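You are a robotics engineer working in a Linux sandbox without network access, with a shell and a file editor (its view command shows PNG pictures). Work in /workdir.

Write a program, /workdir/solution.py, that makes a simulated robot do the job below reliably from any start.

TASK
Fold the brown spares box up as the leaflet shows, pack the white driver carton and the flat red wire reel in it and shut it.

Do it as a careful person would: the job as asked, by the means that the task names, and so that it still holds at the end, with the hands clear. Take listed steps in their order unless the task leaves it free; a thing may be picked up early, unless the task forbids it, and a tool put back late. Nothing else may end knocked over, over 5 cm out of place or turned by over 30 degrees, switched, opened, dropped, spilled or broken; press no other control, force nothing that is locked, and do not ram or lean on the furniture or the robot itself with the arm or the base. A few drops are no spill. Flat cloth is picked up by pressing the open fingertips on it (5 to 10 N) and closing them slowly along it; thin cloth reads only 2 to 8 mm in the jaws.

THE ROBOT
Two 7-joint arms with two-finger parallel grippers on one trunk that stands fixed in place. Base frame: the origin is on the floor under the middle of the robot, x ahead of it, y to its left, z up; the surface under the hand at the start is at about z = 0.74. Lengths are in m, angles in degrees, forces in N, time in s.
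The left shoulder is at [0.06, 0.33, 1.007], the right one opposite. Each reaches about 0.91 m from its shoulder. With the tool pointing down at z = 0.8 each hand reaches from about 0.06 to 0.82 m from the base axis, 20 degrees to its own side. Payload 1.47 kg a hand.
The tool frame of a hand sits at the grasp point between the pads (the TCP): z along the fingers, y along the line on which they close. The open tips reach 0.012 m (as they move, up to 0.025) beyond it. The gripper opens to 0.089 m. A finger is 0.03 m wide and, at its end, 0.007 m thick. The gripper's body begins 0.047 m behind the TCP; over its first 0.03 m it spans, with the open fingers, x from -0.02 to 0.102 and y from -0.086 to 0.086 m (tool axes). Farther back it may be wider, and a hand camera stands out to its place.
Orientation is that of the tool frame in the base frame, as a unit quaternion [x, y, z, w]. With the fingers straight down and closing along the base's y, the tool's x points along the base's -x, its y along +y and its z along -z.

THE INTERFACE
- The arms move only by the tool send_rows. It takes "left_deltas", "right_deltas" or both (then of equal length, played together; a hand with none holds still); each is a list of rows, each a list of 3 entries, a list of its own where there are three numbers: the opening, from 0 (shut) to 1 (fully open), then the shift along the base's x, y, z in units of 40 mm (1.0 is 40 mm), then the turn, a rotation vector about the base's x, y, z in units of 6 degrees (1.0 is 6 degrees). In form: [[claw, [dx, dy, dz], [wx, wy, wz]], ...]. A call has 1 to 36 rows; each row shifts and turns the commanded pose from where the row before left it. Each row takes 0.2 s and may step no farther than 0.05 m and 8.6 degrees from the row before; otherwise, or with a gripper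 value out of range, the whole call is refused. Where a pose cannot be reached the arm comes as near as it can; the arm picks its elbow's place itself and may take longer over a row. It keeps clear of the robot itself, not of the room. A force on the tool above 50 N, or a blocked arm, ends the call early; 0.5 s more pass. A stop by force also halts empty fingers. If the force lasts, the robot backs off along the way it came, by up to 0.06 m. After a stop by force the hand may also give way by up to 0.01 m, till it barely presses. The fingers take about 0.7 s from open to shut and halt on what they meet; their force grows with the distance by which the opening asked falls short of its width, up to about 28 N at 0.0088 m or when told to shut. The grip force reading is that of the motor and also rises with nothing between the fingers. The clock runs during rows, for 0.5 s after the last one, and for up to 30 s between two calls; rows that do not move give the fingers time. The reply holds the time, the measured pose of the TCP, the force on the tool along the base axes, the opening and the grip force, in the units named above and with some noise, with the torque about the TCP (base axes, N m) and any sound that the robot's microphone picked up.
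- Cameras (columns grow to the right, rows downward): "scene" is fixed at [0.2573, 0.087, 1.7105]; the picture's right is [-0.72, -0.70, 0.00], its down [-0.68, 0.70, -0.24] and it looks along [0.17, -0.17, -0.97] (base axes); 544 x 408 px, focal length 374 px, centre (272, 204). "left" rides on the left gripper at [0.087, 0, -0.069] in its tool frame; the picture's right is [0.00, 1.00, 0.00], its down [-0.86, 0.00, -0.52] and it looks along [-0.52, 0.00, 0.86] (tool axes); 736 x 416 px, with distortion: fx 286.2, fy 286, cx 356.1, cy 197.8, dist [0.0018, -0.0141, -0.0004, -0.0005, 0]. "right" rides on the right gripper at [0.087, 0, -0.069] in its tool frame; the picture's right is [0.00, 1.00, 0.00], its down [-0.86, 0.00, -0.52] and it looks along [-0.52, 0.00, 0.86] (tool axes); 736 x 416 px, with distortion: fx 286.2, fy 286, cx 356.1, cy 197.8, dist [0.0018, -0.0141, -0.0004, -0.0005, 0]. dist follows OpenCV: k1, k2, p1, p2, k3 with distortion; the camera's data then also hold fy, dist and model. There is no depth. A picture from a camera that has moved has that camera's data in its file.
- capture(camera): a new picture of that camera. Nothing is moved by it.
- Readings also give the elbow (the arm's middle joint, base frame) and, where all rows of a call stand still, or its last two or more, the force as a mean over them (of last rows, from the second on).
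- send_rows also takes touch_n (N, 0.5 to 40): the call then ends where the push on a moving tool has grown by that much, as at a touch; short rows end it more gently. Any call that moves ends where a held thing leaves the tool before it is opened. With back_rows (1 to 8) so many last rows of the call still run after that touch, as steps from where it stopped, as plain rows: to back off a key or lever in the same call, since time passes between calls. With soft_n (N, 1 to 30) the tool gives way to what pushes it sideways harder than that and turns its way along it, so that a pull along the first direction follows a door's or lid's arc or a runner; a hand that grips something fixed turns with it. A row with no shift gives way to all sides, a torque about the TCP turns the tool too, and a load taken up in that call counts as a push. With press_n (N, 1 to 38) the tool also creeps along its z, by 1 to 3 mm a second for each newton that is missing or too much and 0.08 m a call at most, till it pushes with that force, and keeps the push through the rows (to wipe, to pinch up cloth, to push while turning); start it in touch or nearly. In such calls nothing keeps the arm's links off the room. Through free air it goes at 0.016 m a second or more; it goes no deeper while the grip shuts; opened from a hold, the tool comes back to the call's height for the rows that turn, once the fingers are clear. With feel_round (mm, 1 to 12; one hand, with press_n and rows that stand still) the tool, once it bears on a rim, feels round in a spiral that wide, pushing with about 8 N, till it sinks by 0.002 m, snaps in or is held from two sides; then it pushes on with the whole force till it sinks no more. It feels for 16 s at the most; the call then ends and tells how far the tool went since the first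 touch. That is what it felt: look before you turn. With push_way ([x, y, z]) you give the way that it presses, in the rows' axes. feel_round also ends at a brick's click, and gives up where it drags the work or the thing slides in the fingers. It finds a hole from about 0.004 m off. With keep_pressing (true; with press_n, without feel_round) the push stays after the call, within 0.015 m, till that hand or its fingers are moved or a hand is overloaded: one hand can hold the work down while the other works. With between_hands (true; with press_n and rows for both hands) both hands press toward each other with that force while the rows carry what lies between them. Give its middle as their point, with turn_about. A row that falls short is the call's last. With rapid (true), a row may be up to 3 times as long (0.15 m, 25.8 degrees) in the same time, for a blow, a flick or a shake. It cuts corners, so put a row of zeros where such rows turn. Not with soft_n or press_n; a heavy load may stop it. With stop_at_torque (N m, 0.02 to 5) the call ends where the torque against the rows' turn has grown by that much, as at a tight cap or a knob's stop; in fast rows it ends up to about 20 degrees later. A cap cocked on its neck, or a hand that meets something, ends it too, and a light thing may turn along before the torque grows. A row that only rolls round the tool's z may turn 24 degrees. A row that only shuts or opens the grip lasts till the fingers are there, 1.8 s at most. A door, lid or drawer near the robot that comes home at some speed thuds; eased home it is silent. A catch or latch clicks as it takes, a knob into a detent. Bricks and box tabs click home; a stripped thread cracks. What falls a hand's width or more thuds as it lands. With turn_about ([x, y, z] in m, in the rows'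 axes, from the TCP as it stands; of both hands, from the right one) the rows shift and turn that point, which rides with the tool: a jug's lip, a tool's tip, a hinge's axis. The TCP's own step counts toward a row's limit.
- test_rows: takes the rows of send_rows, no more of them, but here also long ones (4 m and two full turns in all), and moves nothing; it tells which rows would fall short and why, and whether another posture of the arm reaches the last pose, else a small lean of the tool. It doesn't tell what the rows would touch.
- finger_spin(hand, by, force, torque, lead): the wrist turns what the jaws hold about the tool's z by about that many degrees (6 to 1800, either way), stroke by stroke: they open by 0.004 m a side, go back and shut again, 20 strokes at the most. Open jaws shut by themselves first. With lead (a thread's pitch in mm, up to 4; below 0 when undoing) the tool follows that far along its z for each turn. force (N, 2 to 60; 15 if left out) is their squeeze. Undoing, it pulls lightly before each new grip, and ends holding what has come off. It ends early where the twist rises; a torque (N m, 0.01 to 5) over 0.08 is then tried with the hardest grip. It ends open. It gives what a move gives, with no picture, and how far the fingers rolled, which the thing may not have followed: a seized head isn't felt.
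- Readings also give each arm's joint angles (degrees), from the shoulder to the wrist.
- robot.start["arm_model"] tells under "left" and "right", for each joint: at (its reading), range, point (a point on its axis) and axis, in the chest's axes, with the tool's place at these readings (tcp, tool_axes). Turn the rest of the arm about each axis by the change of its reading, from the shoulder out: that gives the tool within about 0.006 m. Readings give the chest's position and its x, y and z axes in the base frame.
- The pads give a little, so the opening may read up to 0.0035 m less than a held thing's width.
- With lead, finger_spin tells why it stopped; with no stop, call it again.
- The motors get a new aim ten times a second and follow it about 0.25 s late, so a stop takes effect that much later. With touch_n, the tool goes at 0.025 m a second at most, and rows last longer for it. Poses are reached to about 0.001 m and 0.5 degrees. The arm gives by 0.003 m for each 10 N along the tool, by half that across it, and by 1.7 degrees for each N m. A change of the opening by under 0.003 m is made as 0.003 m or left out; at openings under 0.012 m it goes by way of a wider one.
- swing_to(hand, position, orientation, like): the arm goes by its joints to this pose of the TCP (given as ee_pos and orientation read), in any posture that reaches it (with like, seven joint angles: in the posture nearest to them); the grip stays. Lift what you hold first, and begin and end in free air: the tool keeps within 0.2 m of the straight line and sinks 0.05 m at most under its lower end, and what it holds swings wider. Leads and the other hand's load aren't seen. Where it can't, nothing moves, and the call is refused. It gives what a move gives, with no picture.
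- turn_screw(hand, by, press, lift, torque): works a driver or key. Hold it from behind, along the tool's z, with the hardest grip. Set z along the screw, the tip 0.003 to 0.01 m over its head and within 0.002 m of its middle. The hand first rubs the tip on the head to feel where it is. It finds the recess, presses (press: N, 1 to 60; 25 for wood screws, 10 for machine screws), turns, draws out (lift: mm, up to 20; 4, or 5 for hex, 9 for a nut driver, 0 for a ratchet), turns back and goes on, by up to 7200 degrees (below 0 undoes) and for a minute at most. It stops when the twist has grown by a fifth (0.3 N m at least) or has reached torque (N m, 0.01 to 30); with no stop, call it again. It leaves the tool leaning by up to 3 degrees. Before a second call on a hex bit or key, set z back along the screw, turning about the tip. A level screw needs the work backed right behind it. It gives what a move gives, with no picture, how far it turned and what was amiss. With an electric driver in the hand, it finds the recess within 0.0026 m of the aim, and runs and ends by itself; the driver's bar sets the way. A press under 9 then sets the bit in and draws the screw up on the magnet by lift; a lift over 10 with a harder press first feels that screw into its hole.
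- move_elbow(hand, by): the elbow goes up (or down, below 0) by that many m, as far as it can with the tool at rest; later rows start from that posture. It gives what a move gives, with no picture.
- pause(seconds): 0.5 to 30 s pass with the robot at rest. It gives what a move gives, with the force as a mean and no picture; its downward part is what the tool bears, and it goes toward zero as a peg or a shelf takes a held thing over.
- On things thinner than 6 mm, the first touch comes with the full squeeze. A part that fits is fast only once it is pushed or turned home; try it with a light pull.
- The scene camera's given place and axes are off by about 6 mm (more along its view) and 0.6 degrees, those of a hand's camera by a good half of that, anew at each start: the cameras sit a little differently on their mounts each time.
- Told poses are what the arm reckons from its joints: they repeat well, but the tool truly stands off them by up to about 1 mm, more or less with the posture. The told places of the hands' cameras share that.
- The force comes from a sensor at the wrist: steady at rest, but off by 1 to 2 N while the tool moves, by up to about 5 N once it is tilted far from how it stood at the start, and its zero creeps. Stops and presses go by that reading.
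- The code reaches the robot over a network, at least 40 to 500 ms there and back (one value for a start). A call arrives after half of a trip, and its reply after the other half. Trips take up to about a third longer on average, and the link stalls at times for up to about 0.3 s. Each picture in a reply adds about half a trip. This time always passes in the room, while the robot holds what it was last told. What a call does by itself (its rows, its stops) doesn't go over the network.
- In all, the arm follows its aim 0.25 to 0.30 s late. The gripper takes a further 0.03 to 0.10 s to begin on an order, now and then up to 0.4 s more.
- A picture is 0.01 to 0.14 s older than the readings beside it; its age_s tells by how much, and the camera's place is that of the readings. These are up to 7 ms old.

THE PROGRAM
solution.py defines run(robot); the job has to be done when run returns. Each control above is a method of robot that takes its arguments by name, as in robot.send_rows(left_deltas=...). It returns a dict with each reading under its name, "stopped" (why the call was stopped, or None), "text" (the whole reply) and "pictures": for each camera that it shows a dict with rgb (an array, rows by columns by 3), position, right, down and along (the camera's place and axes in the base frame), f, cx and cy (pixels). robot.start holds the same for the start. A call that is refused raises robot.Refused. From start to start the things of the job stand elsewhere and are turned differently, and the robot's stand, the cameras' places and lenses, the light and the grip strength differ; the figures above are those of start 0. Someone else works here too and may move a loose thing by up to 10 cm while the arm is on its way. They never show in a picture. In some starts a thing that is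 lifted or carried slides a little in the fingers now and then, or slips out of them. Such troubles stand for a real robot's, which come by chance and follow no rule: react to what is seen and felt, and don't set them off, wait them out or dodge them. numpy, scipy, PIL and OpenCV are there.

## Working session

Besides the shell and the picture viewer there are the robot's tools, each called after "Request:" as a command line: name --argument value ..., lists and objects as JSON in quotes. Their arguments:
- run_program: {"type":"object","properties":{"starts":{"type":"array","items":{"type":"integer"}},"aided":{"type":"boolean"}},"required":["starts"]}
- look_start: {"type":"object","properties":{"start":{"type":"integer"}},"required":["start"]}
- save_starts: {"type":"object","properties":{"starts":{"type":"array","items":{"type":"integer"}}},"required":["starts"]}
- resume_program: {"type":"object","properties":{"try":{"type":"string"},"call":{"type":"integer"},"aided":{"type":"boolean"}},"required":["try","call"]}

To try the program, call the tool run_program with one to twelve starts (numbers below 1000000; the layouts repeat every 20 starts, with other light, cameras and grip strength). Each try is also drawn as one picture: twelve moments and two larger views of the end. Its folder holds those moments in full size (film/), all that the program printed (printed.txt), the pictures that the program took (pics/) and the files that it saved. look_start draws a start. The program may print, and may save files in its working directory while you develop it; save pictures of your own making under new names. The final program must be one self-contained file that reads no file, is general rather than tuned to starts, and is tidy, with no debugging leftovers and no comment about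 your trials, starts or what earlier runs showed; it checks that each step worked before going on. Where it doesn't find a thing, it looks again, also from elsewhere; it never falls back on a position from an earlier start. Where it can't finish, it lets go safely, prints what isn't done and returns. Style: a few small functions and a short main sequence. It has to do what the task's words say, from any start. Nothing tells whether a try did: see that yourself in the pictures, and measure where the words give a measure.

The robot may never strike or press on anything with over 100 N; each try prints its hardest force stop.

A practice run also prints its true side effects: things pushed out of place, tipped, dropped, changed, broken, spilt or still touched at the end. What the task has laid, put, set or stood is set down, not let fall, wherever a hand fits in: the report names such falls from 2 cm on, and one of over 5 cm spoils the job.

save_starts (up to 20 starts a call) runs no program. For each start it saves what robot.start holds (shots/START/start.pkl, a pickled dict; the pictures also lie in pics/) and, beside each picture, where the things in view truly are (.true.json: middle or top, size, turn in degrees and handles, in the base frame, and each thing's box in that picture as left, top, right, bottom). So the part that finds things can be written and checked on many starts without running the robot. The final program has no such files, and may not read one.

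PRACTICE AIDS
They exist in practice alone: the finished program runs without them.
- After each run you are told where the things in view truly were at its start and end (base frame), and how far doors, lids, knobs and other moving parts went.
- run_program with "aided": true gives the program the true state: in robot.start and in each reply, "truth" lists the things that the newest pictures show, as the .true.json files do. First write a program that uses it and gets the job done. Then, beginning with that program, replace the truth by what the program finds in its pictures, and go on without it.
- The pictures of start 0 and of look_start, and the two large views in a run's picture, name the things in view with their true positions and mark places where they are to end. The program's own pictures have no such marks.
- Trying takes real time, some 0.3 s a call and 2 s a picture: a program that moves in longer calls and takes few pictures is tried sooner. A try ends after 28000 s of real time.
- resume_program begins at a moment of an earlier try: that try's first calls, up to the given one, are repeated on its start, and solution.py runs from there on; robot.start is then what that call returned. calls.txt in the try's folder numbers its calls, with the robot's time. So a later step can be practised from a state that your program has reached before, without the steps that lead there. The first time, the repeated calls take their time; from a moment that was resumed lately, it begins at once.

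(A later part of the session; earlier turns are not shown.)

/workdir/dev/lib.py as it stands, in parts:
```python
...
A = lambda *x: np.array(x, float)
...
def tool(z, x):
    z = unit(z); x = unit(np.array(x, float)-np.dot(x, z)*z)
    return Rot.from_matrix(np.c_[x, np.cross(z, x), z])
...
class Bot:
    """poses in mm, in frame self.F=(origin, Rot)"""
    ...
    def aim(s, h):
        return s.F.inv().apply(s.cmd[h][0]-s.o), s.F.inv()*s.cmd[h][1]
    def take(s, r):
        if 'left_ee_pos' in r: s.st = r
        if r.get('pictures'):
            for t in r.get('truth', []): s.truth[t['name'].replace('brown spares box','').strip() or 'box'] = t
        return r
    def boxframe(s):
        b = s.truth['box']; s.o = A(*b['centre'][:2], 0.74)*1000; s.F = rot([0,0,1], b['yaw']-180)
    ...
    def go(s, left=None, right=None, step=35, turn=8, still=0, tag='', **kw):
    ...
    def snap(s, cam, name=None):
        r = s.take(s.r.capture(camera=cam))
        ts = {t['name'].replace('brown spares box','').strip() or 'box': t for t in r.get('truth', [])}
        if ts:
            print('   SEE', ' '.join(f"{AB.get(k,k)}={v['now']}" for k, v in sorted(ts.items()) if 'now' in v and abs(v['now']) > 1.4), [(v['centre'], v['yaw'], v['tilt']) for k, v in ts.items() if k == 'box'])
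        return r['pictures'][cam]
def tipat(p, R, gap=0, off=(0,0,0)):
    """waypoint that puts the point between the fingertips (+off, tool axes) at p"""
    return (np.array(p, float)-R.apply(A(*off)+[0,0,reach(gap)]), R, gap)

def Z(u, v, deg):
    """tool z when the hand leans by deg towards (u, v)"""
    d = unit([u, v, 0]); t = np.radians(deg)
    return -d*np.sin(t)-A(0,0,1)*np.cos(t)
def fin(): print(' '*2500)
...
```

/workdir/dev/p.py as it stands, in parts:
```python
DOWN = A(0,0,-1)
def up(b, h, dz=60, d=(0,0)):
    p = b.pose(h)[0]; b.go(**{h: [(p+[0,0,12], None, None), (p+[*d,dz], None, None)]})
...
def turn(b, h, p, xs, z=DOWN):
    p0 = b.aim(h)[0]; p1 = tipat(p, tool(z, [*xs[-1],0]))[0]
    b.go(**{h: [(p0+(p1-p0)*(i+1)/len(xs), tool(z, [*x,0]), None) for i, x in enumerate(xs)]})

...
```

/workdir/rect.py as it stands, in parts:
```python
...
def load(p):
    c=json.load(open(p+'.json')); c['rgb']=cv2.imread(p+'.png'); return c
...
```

```bash
cd /workdir; tail -1 runs/030_start0/calls.txt; python3 - <<'E'
import pickle
s=pickle.load(open('/workdir/shots/0/start.pkl','rb'))
m=s['arm_model']['right']
print(m if not isinstance(m,dict) else [(j['range']) for j in m['joints']] if 'joints' in m else m)
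E
cat > dev/e18.py <<'E'
def pack(b, name, w, u, long):
    t = b.truth[name]; c = b.F.inv().apply(A(*t['centre'])*1000-b.o); a = np.radians((t['yaw']+90) % 180-90) if long else 0
    R = tool(DOWN, [np.cos(a), np.sin(a), 0]); R0 = tool(DOWN, [1,0,0]); print(t)
    T = lambda p, R, g: tipat(p, R, w)[:2]+(g,)
    b.go(left=[T([*c[:2],110], R, 80)]); b.snap('left'); b.go(left=[T([*c[:2],3], R, 80)])
    b.go(left=[(None,None,w-10)], still=3, tag='grip')
    b.go(left=[T([*c[:2],110], R, w-10), T([u,0,110], R0, w-10)]); b.snap('left')
    b.go(left=[T([u,0,14], R0, w-10)])
    b.go(left=[T([u,0,0], R0, w-10)], step=2, touch_n=4, tag='down')
    b.go(left=[(None,None,w+14)], still=3); up(b, 'left', 110); b.snap('left')
def run(robot):
    b = Bot(robot); b.snap('scene'); b.snap('right'); b.boxframe(); h = 'right'; b.F = Rot.identity()
    R = tool(DOWN, [1,0,0])
    turn(b, h, [0,-290,130], [(-1,1),(0,1)])
    turn(b, h, [0,-295,110], [(1,1),(1,0)])
    b.go(right=[tipat([0,-295,100], R, 60)]); b.go(right=[tipat([0,-295,18], R, 60)])
    b.go(right=[tipat([0,-275,18], R, 0)], step=4, still=4, tag='pinch')
    up(b, 'left', 120, (0,40))
    b.go(left=[tipat([0,73,110], R, 50)]); b.go(left=[tipat([0,73,22], R, 50)])
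    b.go(left=[tipat([0,73,22], R, 10)[:2]+(0,)], still=4, tag='pinch'); b.snap('left')
    def at(a):
        Q = tool(Z(0,1,a/3), [1,0,0])
        return tipat(A(0,-76.5-198*np.cos(np.radians(a)),1.5+198*np.sin(np.radians(a)))-Q.apply([0,0,16.5]), Q, 0)
    b.go(right=[at(t) for t in np.arange(6,97,6)], still=2, tag='up'); b.snap(h); b.snap('scene')
    b.go(right=[at(t) for t in np.arange(90,47,-6)], still=2, tag='back'); b.snap(h)
    b.go(right=[(None,None,50)], still=3); up(b, h, 70, (0,-20)); b.snap(h); b.snap('scene')
    b.go(right=[tipat([0,-300,260], R, 60)])
    b.go(left=[(None,None,40)], still=3); up(b, 'left', 100); b.snap('left')
    pack(b, 'white driver carton', 52, -35, True)
    pack(b, 'flat red wire reel', 52, 42, False)
    b.snap('scene')
    fin()
E
./mk p e18
```

```text
211 452.0 s capture
{'at': [75.37, -39.86, -43.1, 124.71, -26.0, 86.97, -138.98], 'range': [[-175.0, 175.0], [-116.0, 118.0], [-175.0, 175.0], [-3.0, 181.0], [-175.0, 175.0], [-95.0, 178.0], [-175.0, 175.0]], 'point': [[0.06, -0.33, 0.0], [0.06, -0.33, 0.0], [0.0126, -0.5117, 0.2249], [0.0547, -0.4923, 0.2495], [0.3374, -0.2904, 0.3011], [0.3374, -0.2904, 0.3011], [0.3946, -0.2404, 0.2041]], 'axis': [[0.0, 0.0, 1.0], [-0.9676, 0.2525, 0.0], [-0.1618, -0.6201, 0.7677], [-0.574, 0.6919, 0.4379], [0.752, 0.6571, -0.0525], [-0.658, 0.753, 0.0002], [0.0001, 0.0004, -1.0]], 'slides': [False, False, False, False, False, False, False], 'tcp': [0.3946, -0.2403, 0.0543], 'tool_axes': [[-1.0, -0.0022, -0.0001], [-0.0022, 1.0, 0.0004], [0.0001, 0.0004, -1.0]]}
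```

Request:
resume_program --try "030_start0" --call 211 --aided true

```text
start 0: the program ran to its end; ended at 532 s after 48 calls; force stops 0; side effects: none; picture: runs/031_start0/film.png
truly, at the start (base frame, m): brown spares box middle [0.463, -0.128, 0.741], turned 169.0 degrees; white driver carton middle [0.403, 0.142, 0.748], turned -105.0 degrees; brown spares box inside top [0.462, -0.13, 0.743], turned 169.0 degrees; flat red wire reel middle [0.507, 0.115, 0.748], turned -106.0 degrees; blue workshop t-shirt middle [0.628, 0.308, 0.784], its own corners (two of the hem, then the upper outer ends) [[0.722, 0.316, 0.744], [0.618, 0.289, 0.742], [0.708, 0.437, 0.752], [0.697, 0.248, 0.741]], the middle of its top edge [0.517, 0.34, 0.744], 12% lying open; brown spares box inner wall middle [0.495, 0.034, 0.741], turned to -0.0 degrees (shut 90.0, open 0.0); brown spares box wall top middle [0.489, 0.005, 0.741], turned to -0.0 degrees (shut 90.0, open 0.0); brown spares box back wall middle [0.443, -0.23, 0.741], turned to -0.0 degrees (shut 90.0, open 0.0); brown spares box right back ear middle [0.326, -0.206, 0.741], turned to 0.0 degrees (shut 90.0, open 0.0); brown spares box lid middle [0.423, -0.327, 0.741], turned to 0.0 degrees (shut 90.0, open 0.0); brown spares box front wall middle [0.483, -0.026, 0.741], turned to -0.0 degrees (shut 90.0, open 0.0); brown spares box right lid wing middle [0.317, -0.31, 0.741], turned to 0.0 degrees (shut 90.0, open 0.0); brown spares box right front ear middle [0.366, -0.004, 0.741], turned to -0.0 degrees (shut 90.0, open 0.0); brown spares box right side middle [0.346, -0.105, 0.741], turned to -0.0 degrees (shut 90.0, open 0.0); brown spares box left back ear middle [0.56, -0.252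, 0.741], turned to 0.0 degrees (shut 90.0, open 0.0); brown spares box left lid wing middle [0.529, -0.352, 0.741], turned to 0.0 degrees (shut 90.0, open 0.0)
truly, at the end (base frame, m): brown spares box middle [0.435, -0.054, 0.741], turned 180.0 degrees; white driver carton middle [0.397, -0.057, 0.751], turned 179.0 degrees; brown spares box inside top [0.435, -0.056, 0.743], turned 180.0 degrees; flat red wire reel middle [0.473, -0.057, 0.751], turned -103.0 degrees; brown spares box wall top middle [0.435, 0.019, 0.797], turned to 82.1 degrees (shut 90.0, open 0.0); brown spares box left side middle [0.527, -0.055, 0.769], turned to 88.8 degrees (shut 90.0, open 0.0); brown spares box left back ear middle [0.497, -0.128, 0.77], turned to 88.9 degrees (shut 90.0, open 0.0); brown spares box left front ear middle [0.498, 0.019, 0.77], turned to 89.6 degrees (shut 90.0, open 0.0); brown spares box inner wall middle [0.435, 0.015, 0.77], turned to 97.1 degrees (shut 90.0, open 0.0); brown spares box front wall middle [0.435, 0.023, 0.769], turned to 89.5 degrees (shut 90.0, open 0.0); brown spares box back wall middle [0.434, -0.155, 0.755], turned to 28.6 degrees (shut 90.0, open 0.0); brown spares box right back ear middle [0.372, -0.128, 0.77], turned to 88.2 degrees (shut 90.0, open 0.0); brown spares box right front ear middle [0.373, 0.019, 0.77], turned to 89.6 degrees (shut 90.0, open 0.0); brown spares box right side middle [0.343, -0.054, 0.769], turned to 88.8 degrees (shut 90.0, open 0.0); brown spares box lid flap middle [0.433, -0.314, 0.855], turned to 42.9 degrees (shut 90.0, open 0.0); brown spares box left lid wing middle [0.522, -0.237, 0.821], turned to 85.8 degrees (shut 90.0, open 0.0)
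truly, parts that move: brown spares box inner wall turns from 90 (shut) to 0 (open) degrees: -0 at the start, -0 to 98.8 on the way, 97.1 at the end; brown spares box wall top turns from 90 (shut) to 0 (open) degrees: -0 at the start, -0 to 82.3 on the way, 82.1 at the end; brown spares box back wall turns from 90 (shut) to 0 (open) degrees: -0 at the start, -1.1 to 80.4 on the way, 28.6 at the end; brown spares box right back ear turns from 90 (shut) to 0 (open) degrees: 0 at the start, 0 to 88.9 on the way, 88.2 at the end; brown spares box lid turns from 90 (shut) to 0 (open) degrees: 0 at the start, -1.3 to 11.7 on the way, -1.3 at the end; brown spares box front wall turns from 90 (shut) to 0 (open) degrees: -0 at the start, -0 to 89.6 on the way, 89.5 at the end; brown spares box right lid wing turns from 90 (shut) to 0 (open) degrees: 0 at the start, 0 to 154.6 on the way, 83.3 at the end; brown spares box right front ear turns from 90 (shut) to 0 (open) degrees: -0 at the start, -0 to 89.6 on the way, 89.6 at the end
```

```bash
cd /workdir; ./last 40 260 | sed -E 's/(Efb|Eff|Enb|Enf|Sf|Sn|FW|IW|WT)=[0-9.]+ //g'
```

```text
runs/031_start0
   SEE BW=3.5 Wf=85.9 FL=45.2 Wn=83.4 [([0.431, -0.056, 0.746], -180.0, 4)]
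   SEE BW=3.5 Wf=85.9 FL=45.2 Wn=83.4 [([0.431, -0.056, 0.746], -180.0, 4)]
[465.7] pinch | r tip[   0.9 -273.5   17.9] F[0.8 2.3 1.3] g3.1 q[-12,3,12,150,-1,27,0]
[474.6] pinch | l tip[ 0.5 73.1 23.5] F[-0.8 -0.3 -0.3] g9.5 q[33,19,8,125,-5,36,44]
   SEE Wf=85.9 FL=92.4 Wn=83.4 [([0.434, -0.057, 0.751], 180.0, 1)]
[479.1] up | r tip[  1.  -78.5 216.2] F[ 0.5 -1.3  4.3] g2.7 q[6,7,38,109,-25,88,50] <<right hand out of reach, approached as far as the arm can: row 15 (row 15: the arm would meet the other arm; short by 0.01 m and 1.0 degrees)
   SEE BW=80.4 Wf=85.8 LID=11.7 FL=30.0 Wn=83.4 [([0.435, -0.055, 0.748], 180.0, 2)]
   SEE BW=80.4 Wf=85.8 LID=11.7 FL=30.0 Wn=83.4 [([0.435, -0.055, 0.748], 180.0, 2)]
[481.2] back | r tip[  0.9 -78.4 216.1] F[ 0.8 -1.6  4.2] g2.7 q[6,7,38,109,-25,88,50] <<right hand out of reach, approached as far as the arm can: row 1 (row 1: the arm would meet the other arm; short by 0.011 m and 1.0 degrees)
   SEE BW=80.4 Wf=85.8 LID=11.7 FL=30.0 Wn=83.4 [([0.435, -0.055, 0.748], 180.0, 2)]
   SEE BW=25.9 Wf=85.8 FL=42.9 Wn=83.3 [([0.435, -0.057, 0.752], 180.0, 0)]
   SEE BW=25.9 Wf=85.8 FL=42.9 Wn=83.3 [([0.435, -0.057, 0.752], 180.0, 0)]
   SEE BW=28.6 FL=42.9 Wn=83.3 [([0.435, -0.054, 0.741], 180.0, 0)]
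{'name': 'white driver carton', 'centre': [0.403, 0.142, 0.748], 'size': [0.08, 0.052, 0.016], 'yaw': -105.0, 'tilt': 0, 'foot_top_z': [0.74, 0.756]}
   SEE Wf=85.8 FL=42.9 Wn=83.3 [([0.435, -0.054, 0.741], 180.0, 0)]
[501.3] grip | l tip[-27.3 197.9   2.9] F[-0.4 -0.3  0.2] g51.3 q[25,9,4,145,-2,26,105]
   SEE BW=28.6 FL=42.9 Wn=83.3 [([0.435, -0.054, 0.741], 180.0, 0)]
[509.2] down | l tip[-34.3   0.4   5.8] F[-0.9  0.  -0.2] g51.3 q[36,26,13,119,-10,36,56] STOP 7 (left hand): the force on the tool changed by as much as w
   SEE BW=28.6 FL=42.9 Wn=83.3 [([0.435, -0.054, 0.741], 180.0, 0)]
{'name': 'flat red wire reel', 'centre': [0.558, 0.105, 0.748], 'size': [0.052, 0.052, 0.016], 'yaw': -103.0, 'tilt': 0, 'foot_top_z': [0.74, 0.756]}
   SEE Wf=85.8 FL=42.9 Wn=83.3 [([0.435, -0.054, 0.741], 180.0, 0)]
[520.2] grip | l tip[126.8 161.3   3.2] F[-0.6  0.2 -0.2] g51.7 q[18,31,6,110,-5,39,28]
   SEE BW=28.6 Wf=85.8 FL=42.9 [([0.435, -0.054, 0.741], 180.0, 0)]
[527.5] down | l tip[42.   0.1  6.3] F[-0.8 -0.1 -0.1] g51.7 q[34,34,10,105,-9,42,49] STOP 6 (left hand): the force on the tool changed by as much as w
   SEE BW=28.6 Wf=85.8 FL=42.9 [([0.435, -0.054, 0.741], 180.0, 0)]
   SEE BW=28.6 Wf=85.8 FL=42.9 [([0.435, -0.054, 0.741], 180.0, 0)]
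```

```bash
cd /workdir; tail -1 runs/031_start0/calls.txt; cat > dev/e19.py <<'E'
cs = lambda a: A(0, np.cos(np.radians(a)), np.sin(np.radians(a)))
def run(robot):
    b = Bot(robot); b.snap('scene'); b.snap('left'); b.boxframe(); b.F = Rot.identity()
    H = A(0,-76.5,56.5)
    Lc = lambda p, lean: tipat(p, tool(Z(0,1,lean), [0,1,0]), 0, (-15,0,0))
    F1 = lambda p, lean, g=60: tipat(p, tool(Z(0,-1,lean), [1,0,0]), g, (0,-g/2,0))
    turn(b, 'left', [0,130,130], [(1,1),(0,1)])
    b.go(left=[Lc([0,100,100],30), Lc([0,100,35],30), Lc([0,78.5,35],30)], step=20, tag='stop')
    b.go(right=[F1([0,-300,200],10), F1([0,-300,80],10)])
    edge = lambda a: A(0,-76.5,1.5)+198*cs(180-a)
    pts = [F1(edge(a)+[0,-9,-9], 10+a/4) for a in (28,35,42,49,56,63,70)]
    b.go(right=pts, step=15, still=2, tag='70'); b.snap('left')
    def onlid(a, x=55, lam=30):
        return F1(H+x*cs(a)+cs(a+90)*(1.5+max(0, 6*np.sin(np.radians(a-lam)))), lam)
    b.go(right=[onlid(90)], step=10, still=2, tag='90'); b.snap('left')
    for a in (70,55,45,35,25):
        b.go(right=[onlid(a+5), onlid(a)], step=4, still=2, tag=f'a{a}'); b.snap('left')
    b.snap('scene')
    fin()
E
./mk p e19
```

```text
259 532.1 s capture
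```

Request:
resume_program --try "031_start0" --call 259 --aided true

```text
start 0: the program ran to its end; ended at 565 s after 20 calls; force stops 2, the hardest at 52 N; side effects: spares box front is still touched; spares box lid is still touched; spares box flap is still touched; picture: runs/032_start0/film.png
truly, at the start (base frame, m): brown spares box middle [0.463, -0.128, 0.741], turned 169.0 degrees; white driver carton middle [0.403, 0.142, 0.748], turned -105.0 degrees; brown spares box inside top [0.462, -0.13, 0.743], turned 169.0 degrees; flat red wire reel middle [0.507, 0.115, 0.748], turned -106.0 degrees; blue workshop t-shirt middle [0.628, 0.308, 0.784], its own corners (two of the hem, then the upper outer ends) [[0.722, 0.316, 0.744], [0.618, 0.289, 0.742], [0.708, 0.437, 0.752], [0.697, 0.248, 0.741]], the middle of its top edge [0.517, 0.34, 0.744], 12% lying open; brown spares box inner wall middle [0.495, 0.034, 0.741], turned to -0.0 degrees (shut 90.0, open 0.0); brown spares box wall top middle [0.489, 0.005, 0.741], turned to -0.0 degrees (shut 90.0, open 0.0); brown spares box back wall middle [0.443, -0.23, 0.741], turned to -0.0 degrees (shut 90.0, open 0.0); brown spares box right back ear middle [0.326, -0.206, 0.741], turned to 0.0 degrees (shut 90.0, open 0.0); brown spares box lid middle [0.423, -0.327, 0.741], turned to 0.0 degrees (shut 90.0, open 0.0); brown spares box front wall middle [0.483, -0.026, 0.741], turned to -0.0 degrees (shut 90.0, open 0.0); brown spares box right lid wing middle [0.317, -0.31, 0.741], turned to 0.0 degrees (shut 90.0, open 0.0); brown spares box right front ear middle [0.366, -0.004, 0.741], turned to -0.0 degrees (shut 90.0, open 0.0); brown spares box right side middle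 [0.346, -0.105, 0.741], turned to -0.0 degrees (shut 90.0, open 0.0); brown spares box left back ear middle [0.56, -0.252, 0.741], turned to 0.0 degrees (shut 90.0, open 0.0); brown spares box left lid wing middle [0.529, -0.352, 0.741], turned to 0.0 degrees (shut 90.0, open 0.0)
truly, at the end (base frame, m): brown spares box middle [0.443, -0.035, 0.741], turned -179.0 degrees; white driver carton middle [0.405, -0.038, 0.751], turned -179.0 degrees; brown spares box inside top [0.443, -0.036, 0.743], turned -179.0 degrees; flat red wire reel middle [0.482, -0.036, 0.751], turned -102.0 degrees; brown spares box wall top middle [0.442, 0.038, 0.797], turned to 82.5 degrees (shut 90.0, open 0.0); brown spares box front wall middle [0.442, 0.042, 0.769], turned to 90.5 degrees (shut 90.0, open 0.0); brown spares box inner wall middle [0.442, 0.035, 0.77], turned to 96.7 degrees (shut 90.0, open 0.0); brown spares box lid middle [0.446, -0.152, 0.812], turned to 101.3 degrees (shut 90.0, open 0.0); brown spares box lid flap middle [0.445, -0.116, 0.887], turned to 64.8 degrees (shut 90.0, open 0.0); brown spares box left front ear middle [0.504, 0.04, 0.77], turned to 90.8 degrees (shut 90.0, open 0.0); brown spares box left lid wing middle [0.534, -0.129, 0.811], turned to 85.4 degrees (shut 90.0, open 0.0); brown spares box right lid wing middle [0.355, -0.133, 0.811], turned to 81.0 degrees (shut 90.0, open 0.0); brown spares box right back ear middle [0.382, -0.11, 0.77], turned to 88.2 degrees (shut 90.0, open 0.0); brown spares box back wall middle [0.446, -0.139, 0.741], turned to -0.0 degrees (shut 90.0, open 0.0); brown spares box left back ear middle [0.515, -0.087, 0.769], turned to 131.7 degrees (shut 90.0, open 0.0); brown spares box right side middle [0.351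, -0.037, 0.769], turned to 88.8 degrees (shut 90.0, open 0.0)
truly, parts that move: brown spares box inner wall turns from 90 (shut) to 0 (open) degrees: -0 at the start, -0 to 98.8 on the way, 96.7 at the end; brown spares box wall top turns from 90 (shut) to 0 (open) degrees: -0 at the start, -0 to 82.5 on the way, 82.5 at the end; brown spares box back wall turns from 90 (shut) to 0 (open) degrees: -0 at the start, -1.1 to 80.4 on the way, -0 at the end; brown spares box right back ear turns from 90 (shut) to 0 (open) degrees: 0 at the start, 0 to 88.9 on the way, 88.2 at the end; brown spares box lid turns from 90 (shut) to 0 (open) degrees: 0 at the start, -1.3 to 101.6 on the way, 101.3 at the end; brown spares box front wall turns from 90 (shut) to 0 (open) degrees: -0 at the start, -0 to 90.5 on the way, 90.5 at the end; brown spares box right lid wing turns from 90 (shut) to 0 (open) degrees: 0 at the start, 0 to 83.4 on the way, 81 at the end; brown spares box right front ear turns from 90 (shut) to 0 (open) degrees: -0 at the start, -0 to -0 on the way, -0 at the end
```

```bash
cd /workdir; ./last 40 260 | sed -E 's/(Eff|Enf|FW|IW|WT)=[0-9.]+ //g'; ./mont l -7 -6 -5 -4 -2 -1
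```

```text
runs/032_start0
   SEE BW=28.6 Efb=88.9 Wf=85.8 Sf=88.8 FL=42.9 Enb=88.2 Wn=83.3 Sn=88.8 [([0.435, -0.054, 0.741], 180.0, 0)]
   SEE BW=28.6 Efb=88.9 Wf=85.8 Sf=88.8 FL=42.9 Enb=88.2 Sn=88.8 [([0.435, -0.054, 0.741], 180.0, 0)]
[539.5] stop | l tip[ 0.2 91.1 28.3] F[-0.9  0.9 -0.4] g0.0 q[29,14,2,136,63,28,64]
[546.2] 70 | r tip[   0.2 -180.   164.8] F[ 0.6 -0.  -0.1] g59.8 q[0,-13,-1,141,33,57,-20]
   SEE BW=66.5 Efb=88.9 Wf=85.8 Sf=88.8 LID=4.8 FL=47.2 Enb=88.1 Wn=83.3 Sn=88.8 [([0.435, -0.056, 0.741], 180.0, 0)]
[549.8] 90 | r tip[   5.6 -118.2  118.4] F[ 8.5 -0.2 16.9] g77.9 q[5,-5,3,144,48,46,-28] STOP 12 (right hand): the force on the tool passed its limit at 5
   SEE BW=4.9 Efb=95.1 Wf=85.7 Sf=88.8 LID=96.1 FL=47.8 Enb=88.3 Wn=81.4 Sn=88.8 [([0.438, -0.053, 0.741], -179.0, 0)]
[553.5] a70 | r tip[  2.4 -93.1 101.1] F[ 0.4 -4.1  2.2] g64.3 q[8,-3,6,143,47,42,-22]
   SEE Efb=117.3 Wf=86.0 Sf=88.8 LID=100.3 FL=56.0 Enb=88.3 Wn=81.4 Sn=88.8 [([0.437, -0.051, 0.741], -180.0, 0)]
[556.4] a55 | r tip[  4.6 -84.9  99.7] F[ -1.6 -15.7  11.6] g65.6 q[8,-2,7,142,46,41,-20]
   SEE Efb=135.8 Wf=86.0 Sf=88.8 LID=100.9 FL=58.1 Enb=88.3 Wn=81.4 Sn=88.8 [([0.438, -0.045, 0.741], -180.0, 0)]
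[559.0] a45 | r tip[  6.3 -81.7  98. ] F[ -4.2 -24.   22.5] g67.3 q[9,-1,7,142,45,40,-18]
   SEE Efb=140.7 Wf=85.8 Sf=88.8 LID=101.5 FL=60.6 Enb=88.3 Wn=81.4 Sn=88.8 [([0.44, -0.042, 0.741], -179.0, 0)]
[561.6] a35 | r tip[  8.6 -79.1  95.2] F[ -4.3 -31.4  26.5] g76.8 q[9,0,7,142,49,39,-21]
   SEE Efb=143.9 Wf=85.6 Sf=88.7 LID=101.6 FL=63.8 Enb=88.2 Wn=81.2 Sn=88.8 [([0.441, -0.038, 0.742], -179.0, 0)]
[563.8] a25 | r tip[ 10.8 -78.8  95.8] F[-2.2 -5.7  9.3] g66.3 q[9,0,7,142,49,40,-22] STOP 4 (right hand): the force on the tool passed its limit at 52
   SEE Efb=131.7 Wf=85.4 Sf=88.7 LID=101.3 FL=64.8 Enb=88.2 Wn=81.0 Sn=88.8 [([0.443, -0.035, 0.741], -179.0, 0)]
   SEE Efb=131.7 Wf=85.4 LID=101.3 FL=64.8 Enb=88.2 Wn=81.0 Sn=88.8 [([0.443, -0.035, 0.741], -179.0, 0)]
```

View /workdir/tmp/m.png

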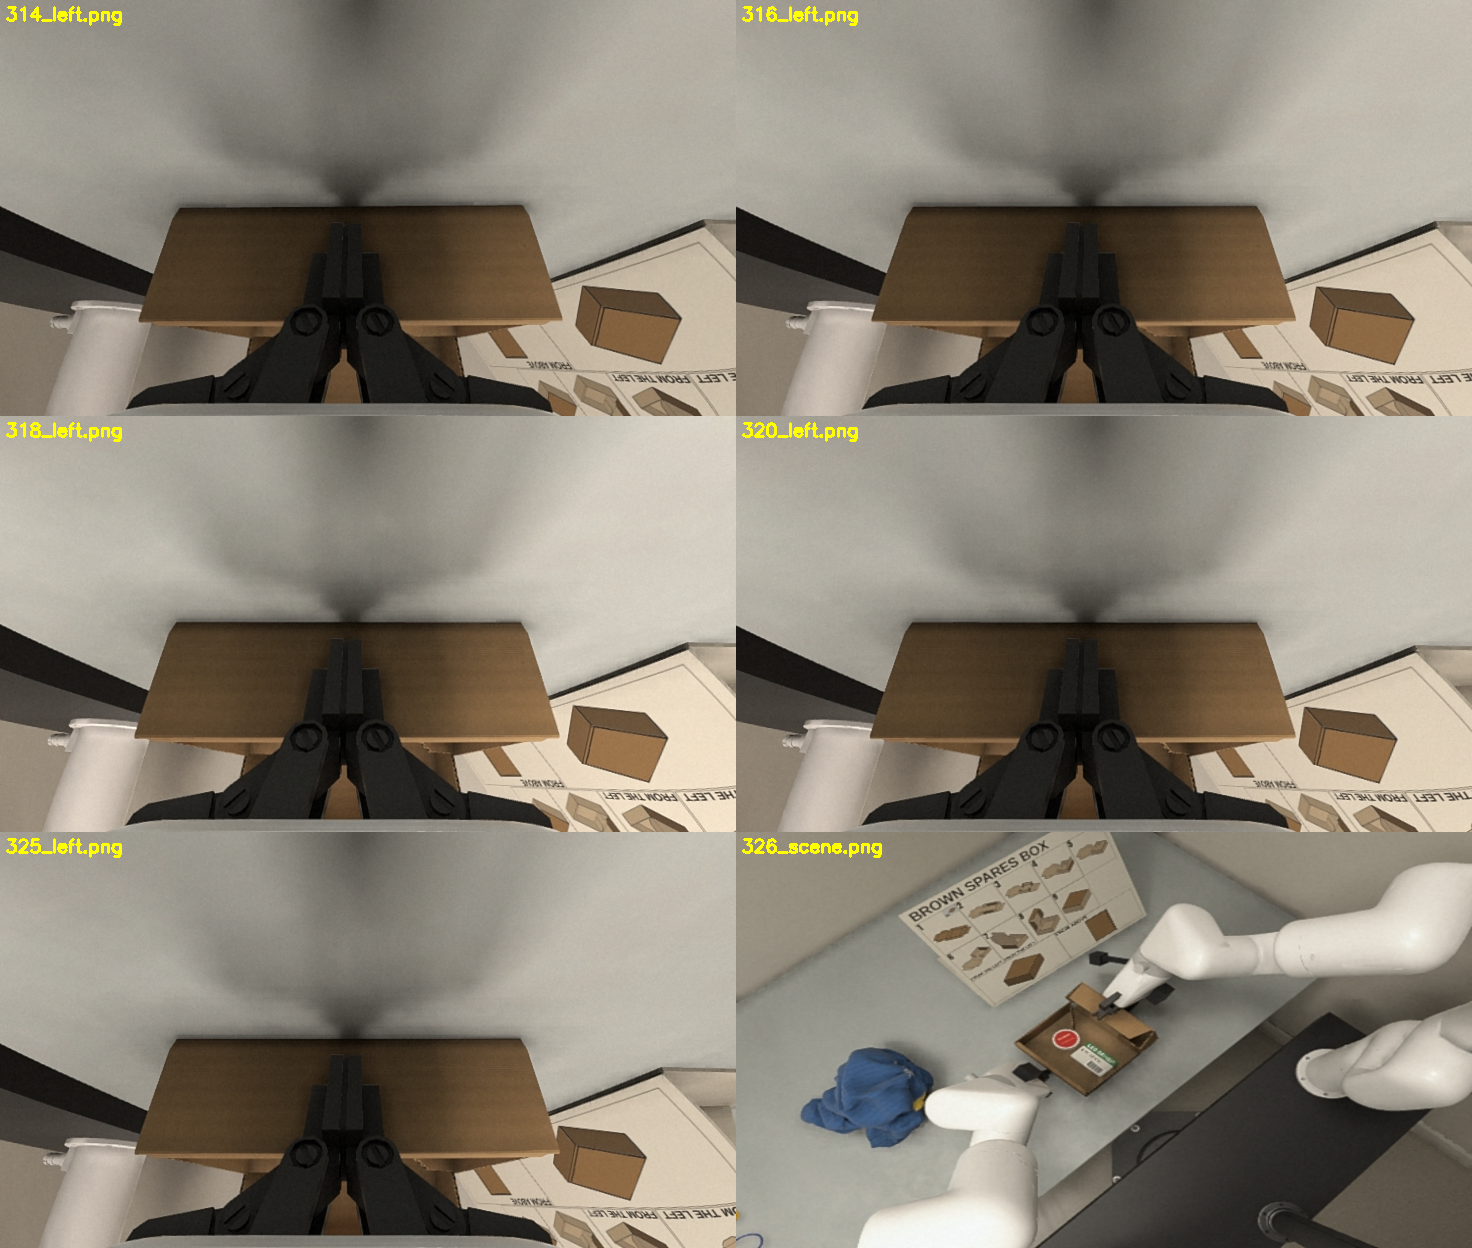

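```bash
cd /workdir; cat > dev/e19.py <<'E'
cs = lambda a: A(0, np.cos(np.radians(a)), np.sin(np.radians(a)))
H = A(0,-76.5,56.5)
Lc = lambda p, lean: tipat(p, tool(Z(0,1,lean), [0,1,0]), 0, (-15,0,0))
F1 = lambda p, lean, g=60, o=0: tipat(p, tool(Z(0,-1,lean), [1,0,0]), g, (0,-g/2-o,0))
def onlid(a, x=55, lam=30):
    return F1(H+x*cs(a)+cs(a+90)*(1.5+max(0, 6*np.sin(np.radians(a-lam)))), lam)
def run(robot):
    b = Bot(robot); b.snap('scene'); b.snap('left'); b.boxframe(); b.F = Rot.identity()
    turn(b, 'left', [0,130,130], [(1,1),(0,1)])
    b.go(left=[Lc([0,100,100],30), Lc([0,100,35],30), Lc([0,78.5,35],30)], step=20, tag='stop')
    b.go(right=[F1([0,-300,200],10), F1([0,-300,80],10)])
    edge = lambda a: A(0,-76.5,1.5)+198*cs(180-a)+2*cs(270-a)
    pts = [F1(edge(a)+[0,0,-8], 10+a/3.5, 60, 6) for a in np.arange(28,92,7)]
    b.go(right=pts, step=15, still=2, tag='90'); b.snap('scene')
    for a, x in ((75,135),(72,110),(72,80),(70,55),(55,55),(45,55),(35,55),(25,55)):
        b.go(right=[onlid(a,x,35)], step=5, still=2, tag=f'a{a} {x}', touch_n=12); b.snap('scene')
        if b.st['stopped']: break
    fin()
E
./mk p e19
```

```text
(no output)
```

Request:
resume_program --try "031_start0" --call 259 --aided true

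```text
start 0: the program ran to its end; ended at 570 s after 23 calls; force stops 0; side effects: spares box front is still touched; spares box back is still touched; spares box lid is still touched; picture: runs/033_start0/film.png
truly, at the start (base frame, m): brown spares box middle [0.463, -0.128, 0.741], turned 169.0 degrees; white driver carton middle [0.403, 0.142, 0.748], turned -105.0 degrees; brown spares box inside top [0.462, -0.13, 0.743], turned 169.0 degrees; flat red wire reel middle [0.507, 0.115, 0.748], turned -106.0 degrees; blue workshop t-shirt middle [0.628, 0.308, 0.784], its own corners (two of the hem, then the upper outer ends) [[0.722, 0.316, 0.744], [0.618, 0.289, 0.742], [0.708, 0.437, 0.752], [0.697, 0.248, 0.741]], the middle of its top edge [0.517, 0.34, 0.744], 12% lying open; brown spares box inner wall middle [0.495, 0.034, 0.741], turned to -0.0 degrees (shut 90.0, open 0.0); brown spares box wall top middle [0.489, 0.005, 0.741], turned to -0.0 degrees (shut 90.0, open 0.0); brown spares box back wall middle [0.443, -0.23, 0.741], turned to -0.0 degrees (shut 90.0, open 0.0); brown spares box right back ear middle [0.326, -0.206, 0.741], turned to 0.0 degrees (shut 90.0, open 0.0); brown spares box lid middle [0.423, -0.327, 0.741], turned to 0.0 degrees (shut 90.0, open 0.0); brown spares box front wall middle [0.483, -0.026, 0.741], turned to -0.0 degrees (shut 90.0, open 0.0); brown spares box right lid wing middle [0.317, -0.31, 0.741], turned to 0.0 degrees (shut 90.0, open 0.0); brown spares box right front ear middle [0.366, -0.004, 0.741], turned to -0.0 degrees (shut 90.0, open 0.0); brown spares box right side middle [0.346, -0.105, 0.741], turned to -0.0 degrees (shut 90.0, open 0.0); brown spares box left back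 ear middle [0.56, -0.252, 0.741], turned to 0.0 degrees (shut 90.0, open 0.0); brown spares box left lid wing middle [0.529, -0.352, 0.741], turned to 0.0 degrees (shut 90.0, open 0.0)
truly, at the end (base frame, m): brown spares box middle [0.435, -0.055, 0.741], turned 180.0 degrees; white driver carton middle [0.397, -0.056, 0.751], turned 179.0 degrees; brown spares box inside top [0.435, -0.057, 0.743], turned 180.0 degrees; flat red wire reel middle [0.473, -0.056, 0.751], turned -103.0 degrees; brown spares box wall top middle [0.436, 0.018, 0.797], turned to 82.4 degrees (shut 90.0, open 0.0); brown spares box front wall middle [0.436, 0.021, 0.769], turned to 89.5 degrees (shut 90.0, open 0.0); brown spares box inner wall middle [0.436, 0.014, 0.77], turned to 96.8 degrees (shut 90.0, open 0.0); brown spares box lid middle [0.435, -0.067, 0.828], turned to 63.7 degrees (shut 90.0, open 0.0); brown spares box back wall middle [0.435, -0.132, 0.769], turned to 90.4 degrees (shut 90.0, open 0.0); brown spares box lid flap middle [0.436, 0.019, 0.85], turned to 46.9 degrees (shut 90.0, open 0.0); brown spares box left front ear middle [0.498, 0.018, 0.77], turned to 89.6 degrees (shut 90.0, open 0.0); brown spares box left back ear middle [0.497, -0.129, 0.77], turned to 90.1 degrees (shut 90.0, open 0.0); brown spares box left lid wing middle [0.523, -0.055, 0.81], turned to 87.2 degrees (shut 90.0, open 0.0); brown spares box right lid wing middle [0.347, -0.054, 0.81], turned to 87.2 degrees (shut 90.0, open 0.0); brown spares box left side middle [0.527, -0.056, 0.769], turned to 88.8 degrees (shut 90.0, open 0.0); brown spares box right side middle [0.343, -0.055, 0.769], turned to 88.8 degrees (shut 90.0, open 0.0)
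truly, parts that move: brown spares box inner wall turns from 90 (shut) to 0 (open) degrees: -0 at the start, -0 to 97.1 on the way, 96.8 at the end; brown spares box wall top turns from 90 (shut) to 0 (open) degrees: -0 at the start, -0 to 82.4 on the way, 82.4 at the end; brown spares box back wall turns from 90 (shut) to 0 (open) degrees: -0 at the start, -0 to 90.5 on the way, 90.4 at the end; brown spares box right back ear turns from 90 (shut) to 0 (open) degrees: 0 at the start, 0 to 90.1 on the way, 90.1 at the end; brown spares box lid turns from 90 (shut) to 0 (open) degrees: 0 at the start, -1.3 to 63.7 on the way, 63.7 at the end; brown spares box front wall turns from 90 (shut) to 0 (open) degrees: -0 at the start, -0 to 89.5 on the way, 89.5 at the end; brown spares box right lid wing turns from 90 (shut) to 0 (open) degrees: 0 at the start, 0 to 87.2 on the way, 87.2 at the end; brown spares box right front ear turns from 90 (shut) to 0 (open) degrees: -0 at the start, -0 to 89.7 on the way, 89.6 at the end
```

```bash
cd /workdir; ./last 40 260 | sed -E 's/(Eff|Enf|FW|IW|WT)=[0-9.]+ //g'; tail -1 $(ls -d runs/*|tail -1)/calls.txt
```

```text
runs/033_start0
   SEE BW=28.6 Efb=88.9 Wf=85.8 Sf=88.8 FL=42.9 Enb=88.2 Sn=88.8 [([0.435, -0.054, 0.741], 180.0, 0)]
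   SEE BW=28.6 Efb=88.9 Wf=85.8 Sf=88.8 FL=42.9 Enb=88.2 Sn=88.8 [([0.435, -0.054, 0.741], 180.0, 0)]
[539.5] stop | l tip[ 0.4 91.  28.2] F[-0.9  0.9 -0.4] g0.0 q[29,14,2,136,63,28,64]
[547.4] 90 | r tip[  -0.6 -104.3  170.1] F[ 0.4 -0.3 -0.6] g59.8 q[4,-11,2,141,46,55,-22]
   SEE BW=85.3 Wf=85.8 Sf=88.8 LID=7.2 FL=47.1 Wn=83.3 Sn=88.8 [([0.435, -0.057, 0.743], 180.0, 1)]
[550.6] a75 135 | r tip[  0.3 -70.4 171.8] F[ 0.3 -0.5 -0.4] g59.8 q[7,-10,6,140,47,52,-18]
   SEE BW=90.4 Wf=85.8 Sf=88.8 LID=11.6 FL=47.1 Wn=83.3 Sn=88.8 [([0.436, -0.058, 0.746], 180.0, 4)]
[553.6] a72 110 | r tip[  0.1 -72.2 145.3] F[ 0.3 -1.1 -0. ] g59.8 q[8,-8,6,142,50,49,-22]
   SEE BW=90.5 Wf=85.8 Sf=88.8 LID=17.4 FL=47.0 Wn=83.3 Sn=88.8 [([0.435, -0.056, 0.742], 180.0, 0)]
[556.6] a72 80 | r tip[ -0.5 -81.  117.4] F[ 0.4 -1.   0.5] g59.8 q[7,-4,5,143,52,46,-27]
   SEE BW=90.5 Efb=90.0 Wf=85.8 LID=17.4 FL=47.0 Enb=90.0 Wn=83.3 [([0.435, -0.056, 0.742], 180.0, 0)]
[559.5] a70 55 | r tip[  0.4 -87.   92.7] F[ 0.1 -1.1  1.2] g59.8 q[7,-1,5,144,55,43,-31]
   SEE BW=90.5 Efb=90.0 Wf=85.8 LID=19.2 FL=46.9 Enb=90.0 Wn=83.3 [([0.435, -0.056, 0.741], 180.0, 0)]
[562.1] a55 55 | r tip[ -0.2 -72.3  86.1] F[ 0.4 -1.9  0.7] g59.8 q[9,1,6,144,57,41,-31]
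   SEE BW=90.5 Efb=90.1 Wf=85.8 LID=33.7 FL=46.9 Enb=90.1 Wn=83.3 [([0.435, -0.055, 0.741], 180.0, 0)]
[564.5] a45 55 | r tip[ -0.2 -63.5  80.2] F[ 0.4 -1.8  0.7] g60.5 q[9,2,7,143,59,40,-32]
   SEE BW=90.5 Efb=90.1 Wf=85.8 LID=44.0 FL=46.9 Enb=90.1 Wn=85.0 [([0.435, -0.055, 0.741], 180.0, 0)]
[566.9] a35 55 | r tip[ -0.3 -56.9  72.4] F[ 1.2 -1.6  1.2] g60.5 q[10,3,8,143,60,38,-32]
   SEE BW=90.5 Efb=90.1 Wf=86.9 LID=54.2 FL=46.9 Enb=90.1 Wn=86.9 [([0.435, -0.055, 0.741], 180.0, 0)]
[569.1] a25 55 | r tip[ -0.3 -52.2  64.4] F[-0.2 -2.4  2. ] g60.5 q[10,5,8,142,62,37,-34]
   SEE BW=90.4 Efb=90.1 Wf=87.2 LID=63.7 FL=46.9 Enb=90.1 Wn=87.2 [([0.435, -0.055, 0.741], 180.0, 0)]
282 569.6 s capture
```

```bash
cd /workdir; cat > dev/e20.py <<'E'
cs = lambda a: A(0, np.cos(np.radians(a)), np.sin(np.radians(a)))
H = A(0,-76.5,56.5)
Lc = lambda p, lean: tipat(p, tool(Z(0,1,lean), [0,1,0]), 0, (-15,0,0))
F1 = lambda p, lean, g=60, o=0: tipat(p, tool(Z(0,-1,lean), [1,0,0]), g, (0,-g/2-o,0))
def run(robot):
    b = Bot(robot); b.snap('scene'); b.boxframe(); b.F = Rot.identity(); b.gap['right'] = 60
    b.go(left=[Lc([0,115,45],30), Lc([0,115,92],10)], step=20, tag='out'); b.snap('scene')
    G = H+143.5*cs(26)
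    b.go(left=[Lc(G+46*cs(d)+[0,0,-10], 10) for d in np.arange(-21,-70,-8)]+[Lc([0,62,66],10)], step=6, still=2, tag='tuck'); b.snap('scene'); b.snap('left')
    p = b.aim('right')[0]; z0 = 55*np.sin(np.radians(26))
    for a in (20,15):
        b.go(right=[(p+[0,0,52*np.sin(np.radians(a))-z0],None,None)], left=[Lc([0,62+(26-a)/4,66],10)], step=2, still=2, tag=f'a{a}'); b.snap('scene')
    b.go(left=[Lc([0,100,80],10), Lc([0,120,120],10)], step=10); b.snap('scene')
    for a in (5,0,-2):
        b.go(right=[(p+[0,0,50*np.sin(np.radians(a))-z0],None,None)], step=2, still=2, tag=f'a{a}'); b.snap('scene')
    up(b, 'right', 80, (0,-50)); b.snap('scene'); b.take(b.r.pause(seconds=20)); b.snap('scene'); b.snap('left'); b.snap('right')
    fin()
E
./mk p e20
```

```text
(no output)
```

Request:
resume_program --try "033_start0" --call 282 --aided true

```text
start 0: the program ran to its end; ended at 619 s after 24 calls; force stops 0; side effects: none; picture: runs/034_start0/film.png
truly, at the start (base frame, m): brown spares box middle [0.463, -0.128, 0.741], turned 169.0 degrees; white driver carton middle [0.403, 0.142, 0.748], turned -105.0 degrees; brown spares box inside top [0.462, -0.13, 0.743], turned 169.0 degrees; flat red wire reel middle [0.507, 0.115, 0.748], turned -106.0 degrees; blue workshop t-shirt middle [0.628, 0.308, 0.784], its own corners (two of the hem, then the upper outer ends) [[0.722, 0.316, 0.744], [0.618, 0.289, 0.742], [0.708, 0.437, 0.752], [0.697, 0.248, 0.741]], the middle of its top edge [0.517, 0.34, 0.744], 12% lying open; brown spares box inner wall middle [0.495, 0.034, 0.741], turned to -0.0 degrees (shut 90.0, open 0.0); brown spares box wall top middle [0.489, 0.005, 0.741], turned to -0.0 degrees (shut 90.0, open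 0.0); brown spares box back wall middle [0.443, -0.23, 0.741], turned to -0.0 degrees (shut 90.0, open 0.0); brown spares box right back ear middle [0.326, -0.206, 0.741], turned to 0.0 degrees (shut 90.0, open 0.0); brown spares box lid middle [0.423, -0.327, 0.741], turned to 0.0 degrees (shut 90.0, open 0.0); brown spares box front wall middle [0.483, -0.026, 0.741], turned to -0.0 degrees (shut 90.0, open 0.0); brown spares box right lid wing middle [0.317, -0.31, 0.741], turned to 0.0 degrees (shut 90.0, open 0.0); brown spares box right front ear middle [0.366, -0.004, 0.741], turned to -0.0 degrees (shut 90.0, open 0.0); brown spares box right side middle [0.346, -0.105, 0.741], turned to -0.0 degrees (shut 90.0, open 0.0); brown spares box left back ear middle [0.56, -0.252, 0.741], turned to 0.0 degrees (shut 90.0, open 0.0); brown spares box left lid wing middle [0.529, -0.352, 0.741], turned to 0.0 degrees (shut 90.0, open 0.0)
truly, at the end (base frame, m): brown spares box middle [0.435, -0.053, 0.741], turned 180.0 degrees; brown spares box back wall middle [0.434, -0.131, 0.769], turned to 87.6 degrees (shut 90.0, open 0.0); brown spares box lid middle [0.435, -0.061, 0.797], turned to 91.6 degrees (shut 90.0, open 0.0); brown spares box left back ear middle [0.497, -0.127, 0.769], turned to 89.6 degrees (shut 90.0, open 0.0); brown spares box wall top middle [0.435, 0.02, 0.797], turned to 82.4 degrees (shut 90.0, open 0.0); brown spares box front wall middle [0.435, 0.024, 0.769], turned to 89.5 degrees (shut 90.0, open 0.0); brown spares box lid flap middle [0.435, 0.012, 0.775], turned to 88.1 degrees (shut 90.0, open 0.0); brown spares box inner wall middle [0.435, 0.016, 0.77], turned to 96.8 degrees (shut 90.0, open 0.0); brown spares box left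 lid wing middle [0.522, -0.057, 0.776], turned to 88.0 degrees (shut 90.0, open 0.0); brown spares box right lid wing middle [0.347, -0.056, 0.776], turned to 88.0 degrees (shut 90.0, open 0.0); brown spares box left side middle [0.527, -0.054, 0.769], turned to 89.2 degrees (shut 90.0, open 0.0); brown spares box left front ear middle [0.498, 0.02, 0.769], turned to 89.6 degrees (shut 90.0, open 0.0); brown spares box right side middle [0.343, -0.053, 0.769], turned to 89.2 degrees (shut 90.0, open 0.0); box leaflet middle [0.733, -0.211, 0.873], turned -94.0 degrees; blue workshop t-shirt middle [0.628, 0.308, 0.784], its own corners (two of the hem, then the upper outer ends) [[0.722, 0.316, 0.744], [0.618, 0.289, 0.742], [0.708, 0.437, 0.752], [0.697, 0.248, 0.741]], the middle of its top edge [0.517, 0.34, 0.744], 12% lying open
truly, parts that move: brown spares box inner wall turns from 90 (shut) to 0 (open) degrees: -0 at the start, -0 to 97.1 on the way, 96.8 at the end; brown spares box wall top turns from 90 (shut) to 0 (open) degrees: -0 at the start, -0 to 82.4 on the way, 82.4 at the end; brown spares box back wall turns from 90 (shut) to 0 (open) degrees: -0 at the start, -0 to 90.5 on the way, 87.6 at the end; brown spares box right back ear turns from 90 (shut) to 0 (open) degrees: 0 at the start, 0 to 90.1 on the way, 89.6 at the end; brown spares box lid turns from 90 (shut) to 0 (open) degrees: 0 at the start, -1.3 to 91.6 on the way, 91.6 at the end; brown spares box front wall turns from 90 (shut) to 0 (open) degrees: -0 at the start, -0 to 89.5 on the way, 89.5 at the end; brown spares box right lid wing turns from 90 (shut) to 0 (open) degrees: 0 at the start, 0 to 88 on the way, 88 at the end; brown spares box right front ear turns from 90 (shut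) to 0 (open) degrees: -0 at the start, -0 to 89.7 on the way, 89.6 at the end
```

```bash
cd /workdir; ./last 40 260 | sed -E 's/(Eff|Enf|FW|IW|WT|Sf|Sn|Efb|Enb)=[0-9.]+ //g'; ./mont l -3 -2 -1 -11
```

```text
runs/034_start0
   SEE BW=90.4 Wf=87.2 LID=63.7 FL=46.9 Wn=87.2 [([0.435, -0.055, 0.741], 180.0, 0)]
[572.1] out | l tip[  0.3 130.   89.5] F[-0.8  0.  -0.8] g0.0 q[34,3,-3,135,15,37,109]
   SEE BW=90.4 Wf=87.2 LID=63.6 FL=46.9 Wn=87.2 [([0.435, -0.053, 0.741], 180.0, 0)]
[577.5] tuck | l tip[ 0.1 76.4 62.6] F[-0.3  2.8 -0.4] g0.0 q[37,12,-1,130,15,34,115]
   SEE BW=89.6 Wf=87.1 LID=62.9 FL=105.3 Wn=87.1 [([0.435, -0.053, 0.741], 180.0, 0)]
   SEE BW=89.6 Wf=87.1 LID=62.9 FL=105.3 Wn=87.1 [([0.435, -0.054, 0.741], 180.0, 0)]
[580.8] a20 | l tip[-0.1 77.9 62.6] F[-1.1  2.5 -0.5] g0.0 q[37,11,-1,130,15,34,115] | r tip[  1.  -51.   61.6] F[-1.6 -1.6  7.4] g61.2 q[10,6,8,142,63,37,-35]
   SEE BW=90.1 Wf=87.2 LID=65.9 FL=107.0 Wn=87.2 [([0.436, -0.054, 0.741], 180.0, 0)]
[583.2] a15 | l tip[ 0.2 79.6 62.7] F[-0.7  2.2 -0.5] g0.0 q[37,11,-1,130,15,34,114] | r tip[  0.9 -51.3  55.9] F[-0.7 -1.5  4.8] g60.9 q[10,7,8,142,64,36,-36]
   SEE BW=87.7 Wf=87.4 LID=74.6 FL=101.8 Wn=87.4 [([0.436, -0.054, 0.741], 180.0, 0)]
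   SEE BW=87.7 Wf=87.5 LID=75.1 FL=95.5 Wn=87.4 [([0.436, -0.054, 0.741], 180.0, 0)]
[589.3] a5 | r tip[  1.4 -51.1  46.7] F[1.  0.6 3.8] g61.2 q[10,8,9,142,65,35,-38]
   SEE BW=87.1 Wf=87.7 LID=85.1 FL=92.4 Wn=87.7 [([0.436, -0.054, 0.741], 180.0, 0)]
[591.7] a0 | r tip[  1.1 -51.1  41.9] F[-0.3 -0.7  4.2] g61.2 q[10,9,9,142,66,35,-38]
   SEE BW=87.6 Wf=87.9 LID=90.3 FL=89.2 Wn=87.9 [([0.436, -0.054, 0.741], 180.0, 0)]
[593.7] a-2 | r tip[  1.1 -51.   40.7] F[1.  0.1 4. ] g61.2 q[10,9,9,142,66,35,-39]
   SEE BW=87.6 Wf=88.0 LID=91.4 FL=88.2 Wn=88.0 [([0.436, -0.054, 0.741], 180.0, 0)]
[595.6]  | r tip[  0.6 -72.7  81.2] F[ 0.4  0.3 -0.8] g59.8 q[8,1,6,143,58,41,-32] STOP 3 (right hand): the held thing left the tool; the commanded 
   SEE BW=87.6 Wf=88.0 LID=91.6 FL=88.1 Wn=88.0 [([0.435, -0.053, 0.741], 180.0, 0)]
   SEE BW=87.6 Wf=88.0 LID=91.6 FL=88.1 Wn=88.0 [([0.435, -0.053, 0.741], 180.0, 0)]
   SEE BW=87.6 Wf=88.0 LID=91.6 FL=88.1 Wn=88.0 [([0.435, -0.053, 0.741], 180.0, 0)]
   SEE BW=87.6 Wf=88.0 LID=91.6 FL=88.1 Wn=88.0 [([0.435, -0.053, 0.741], 180.0, 0)]
```

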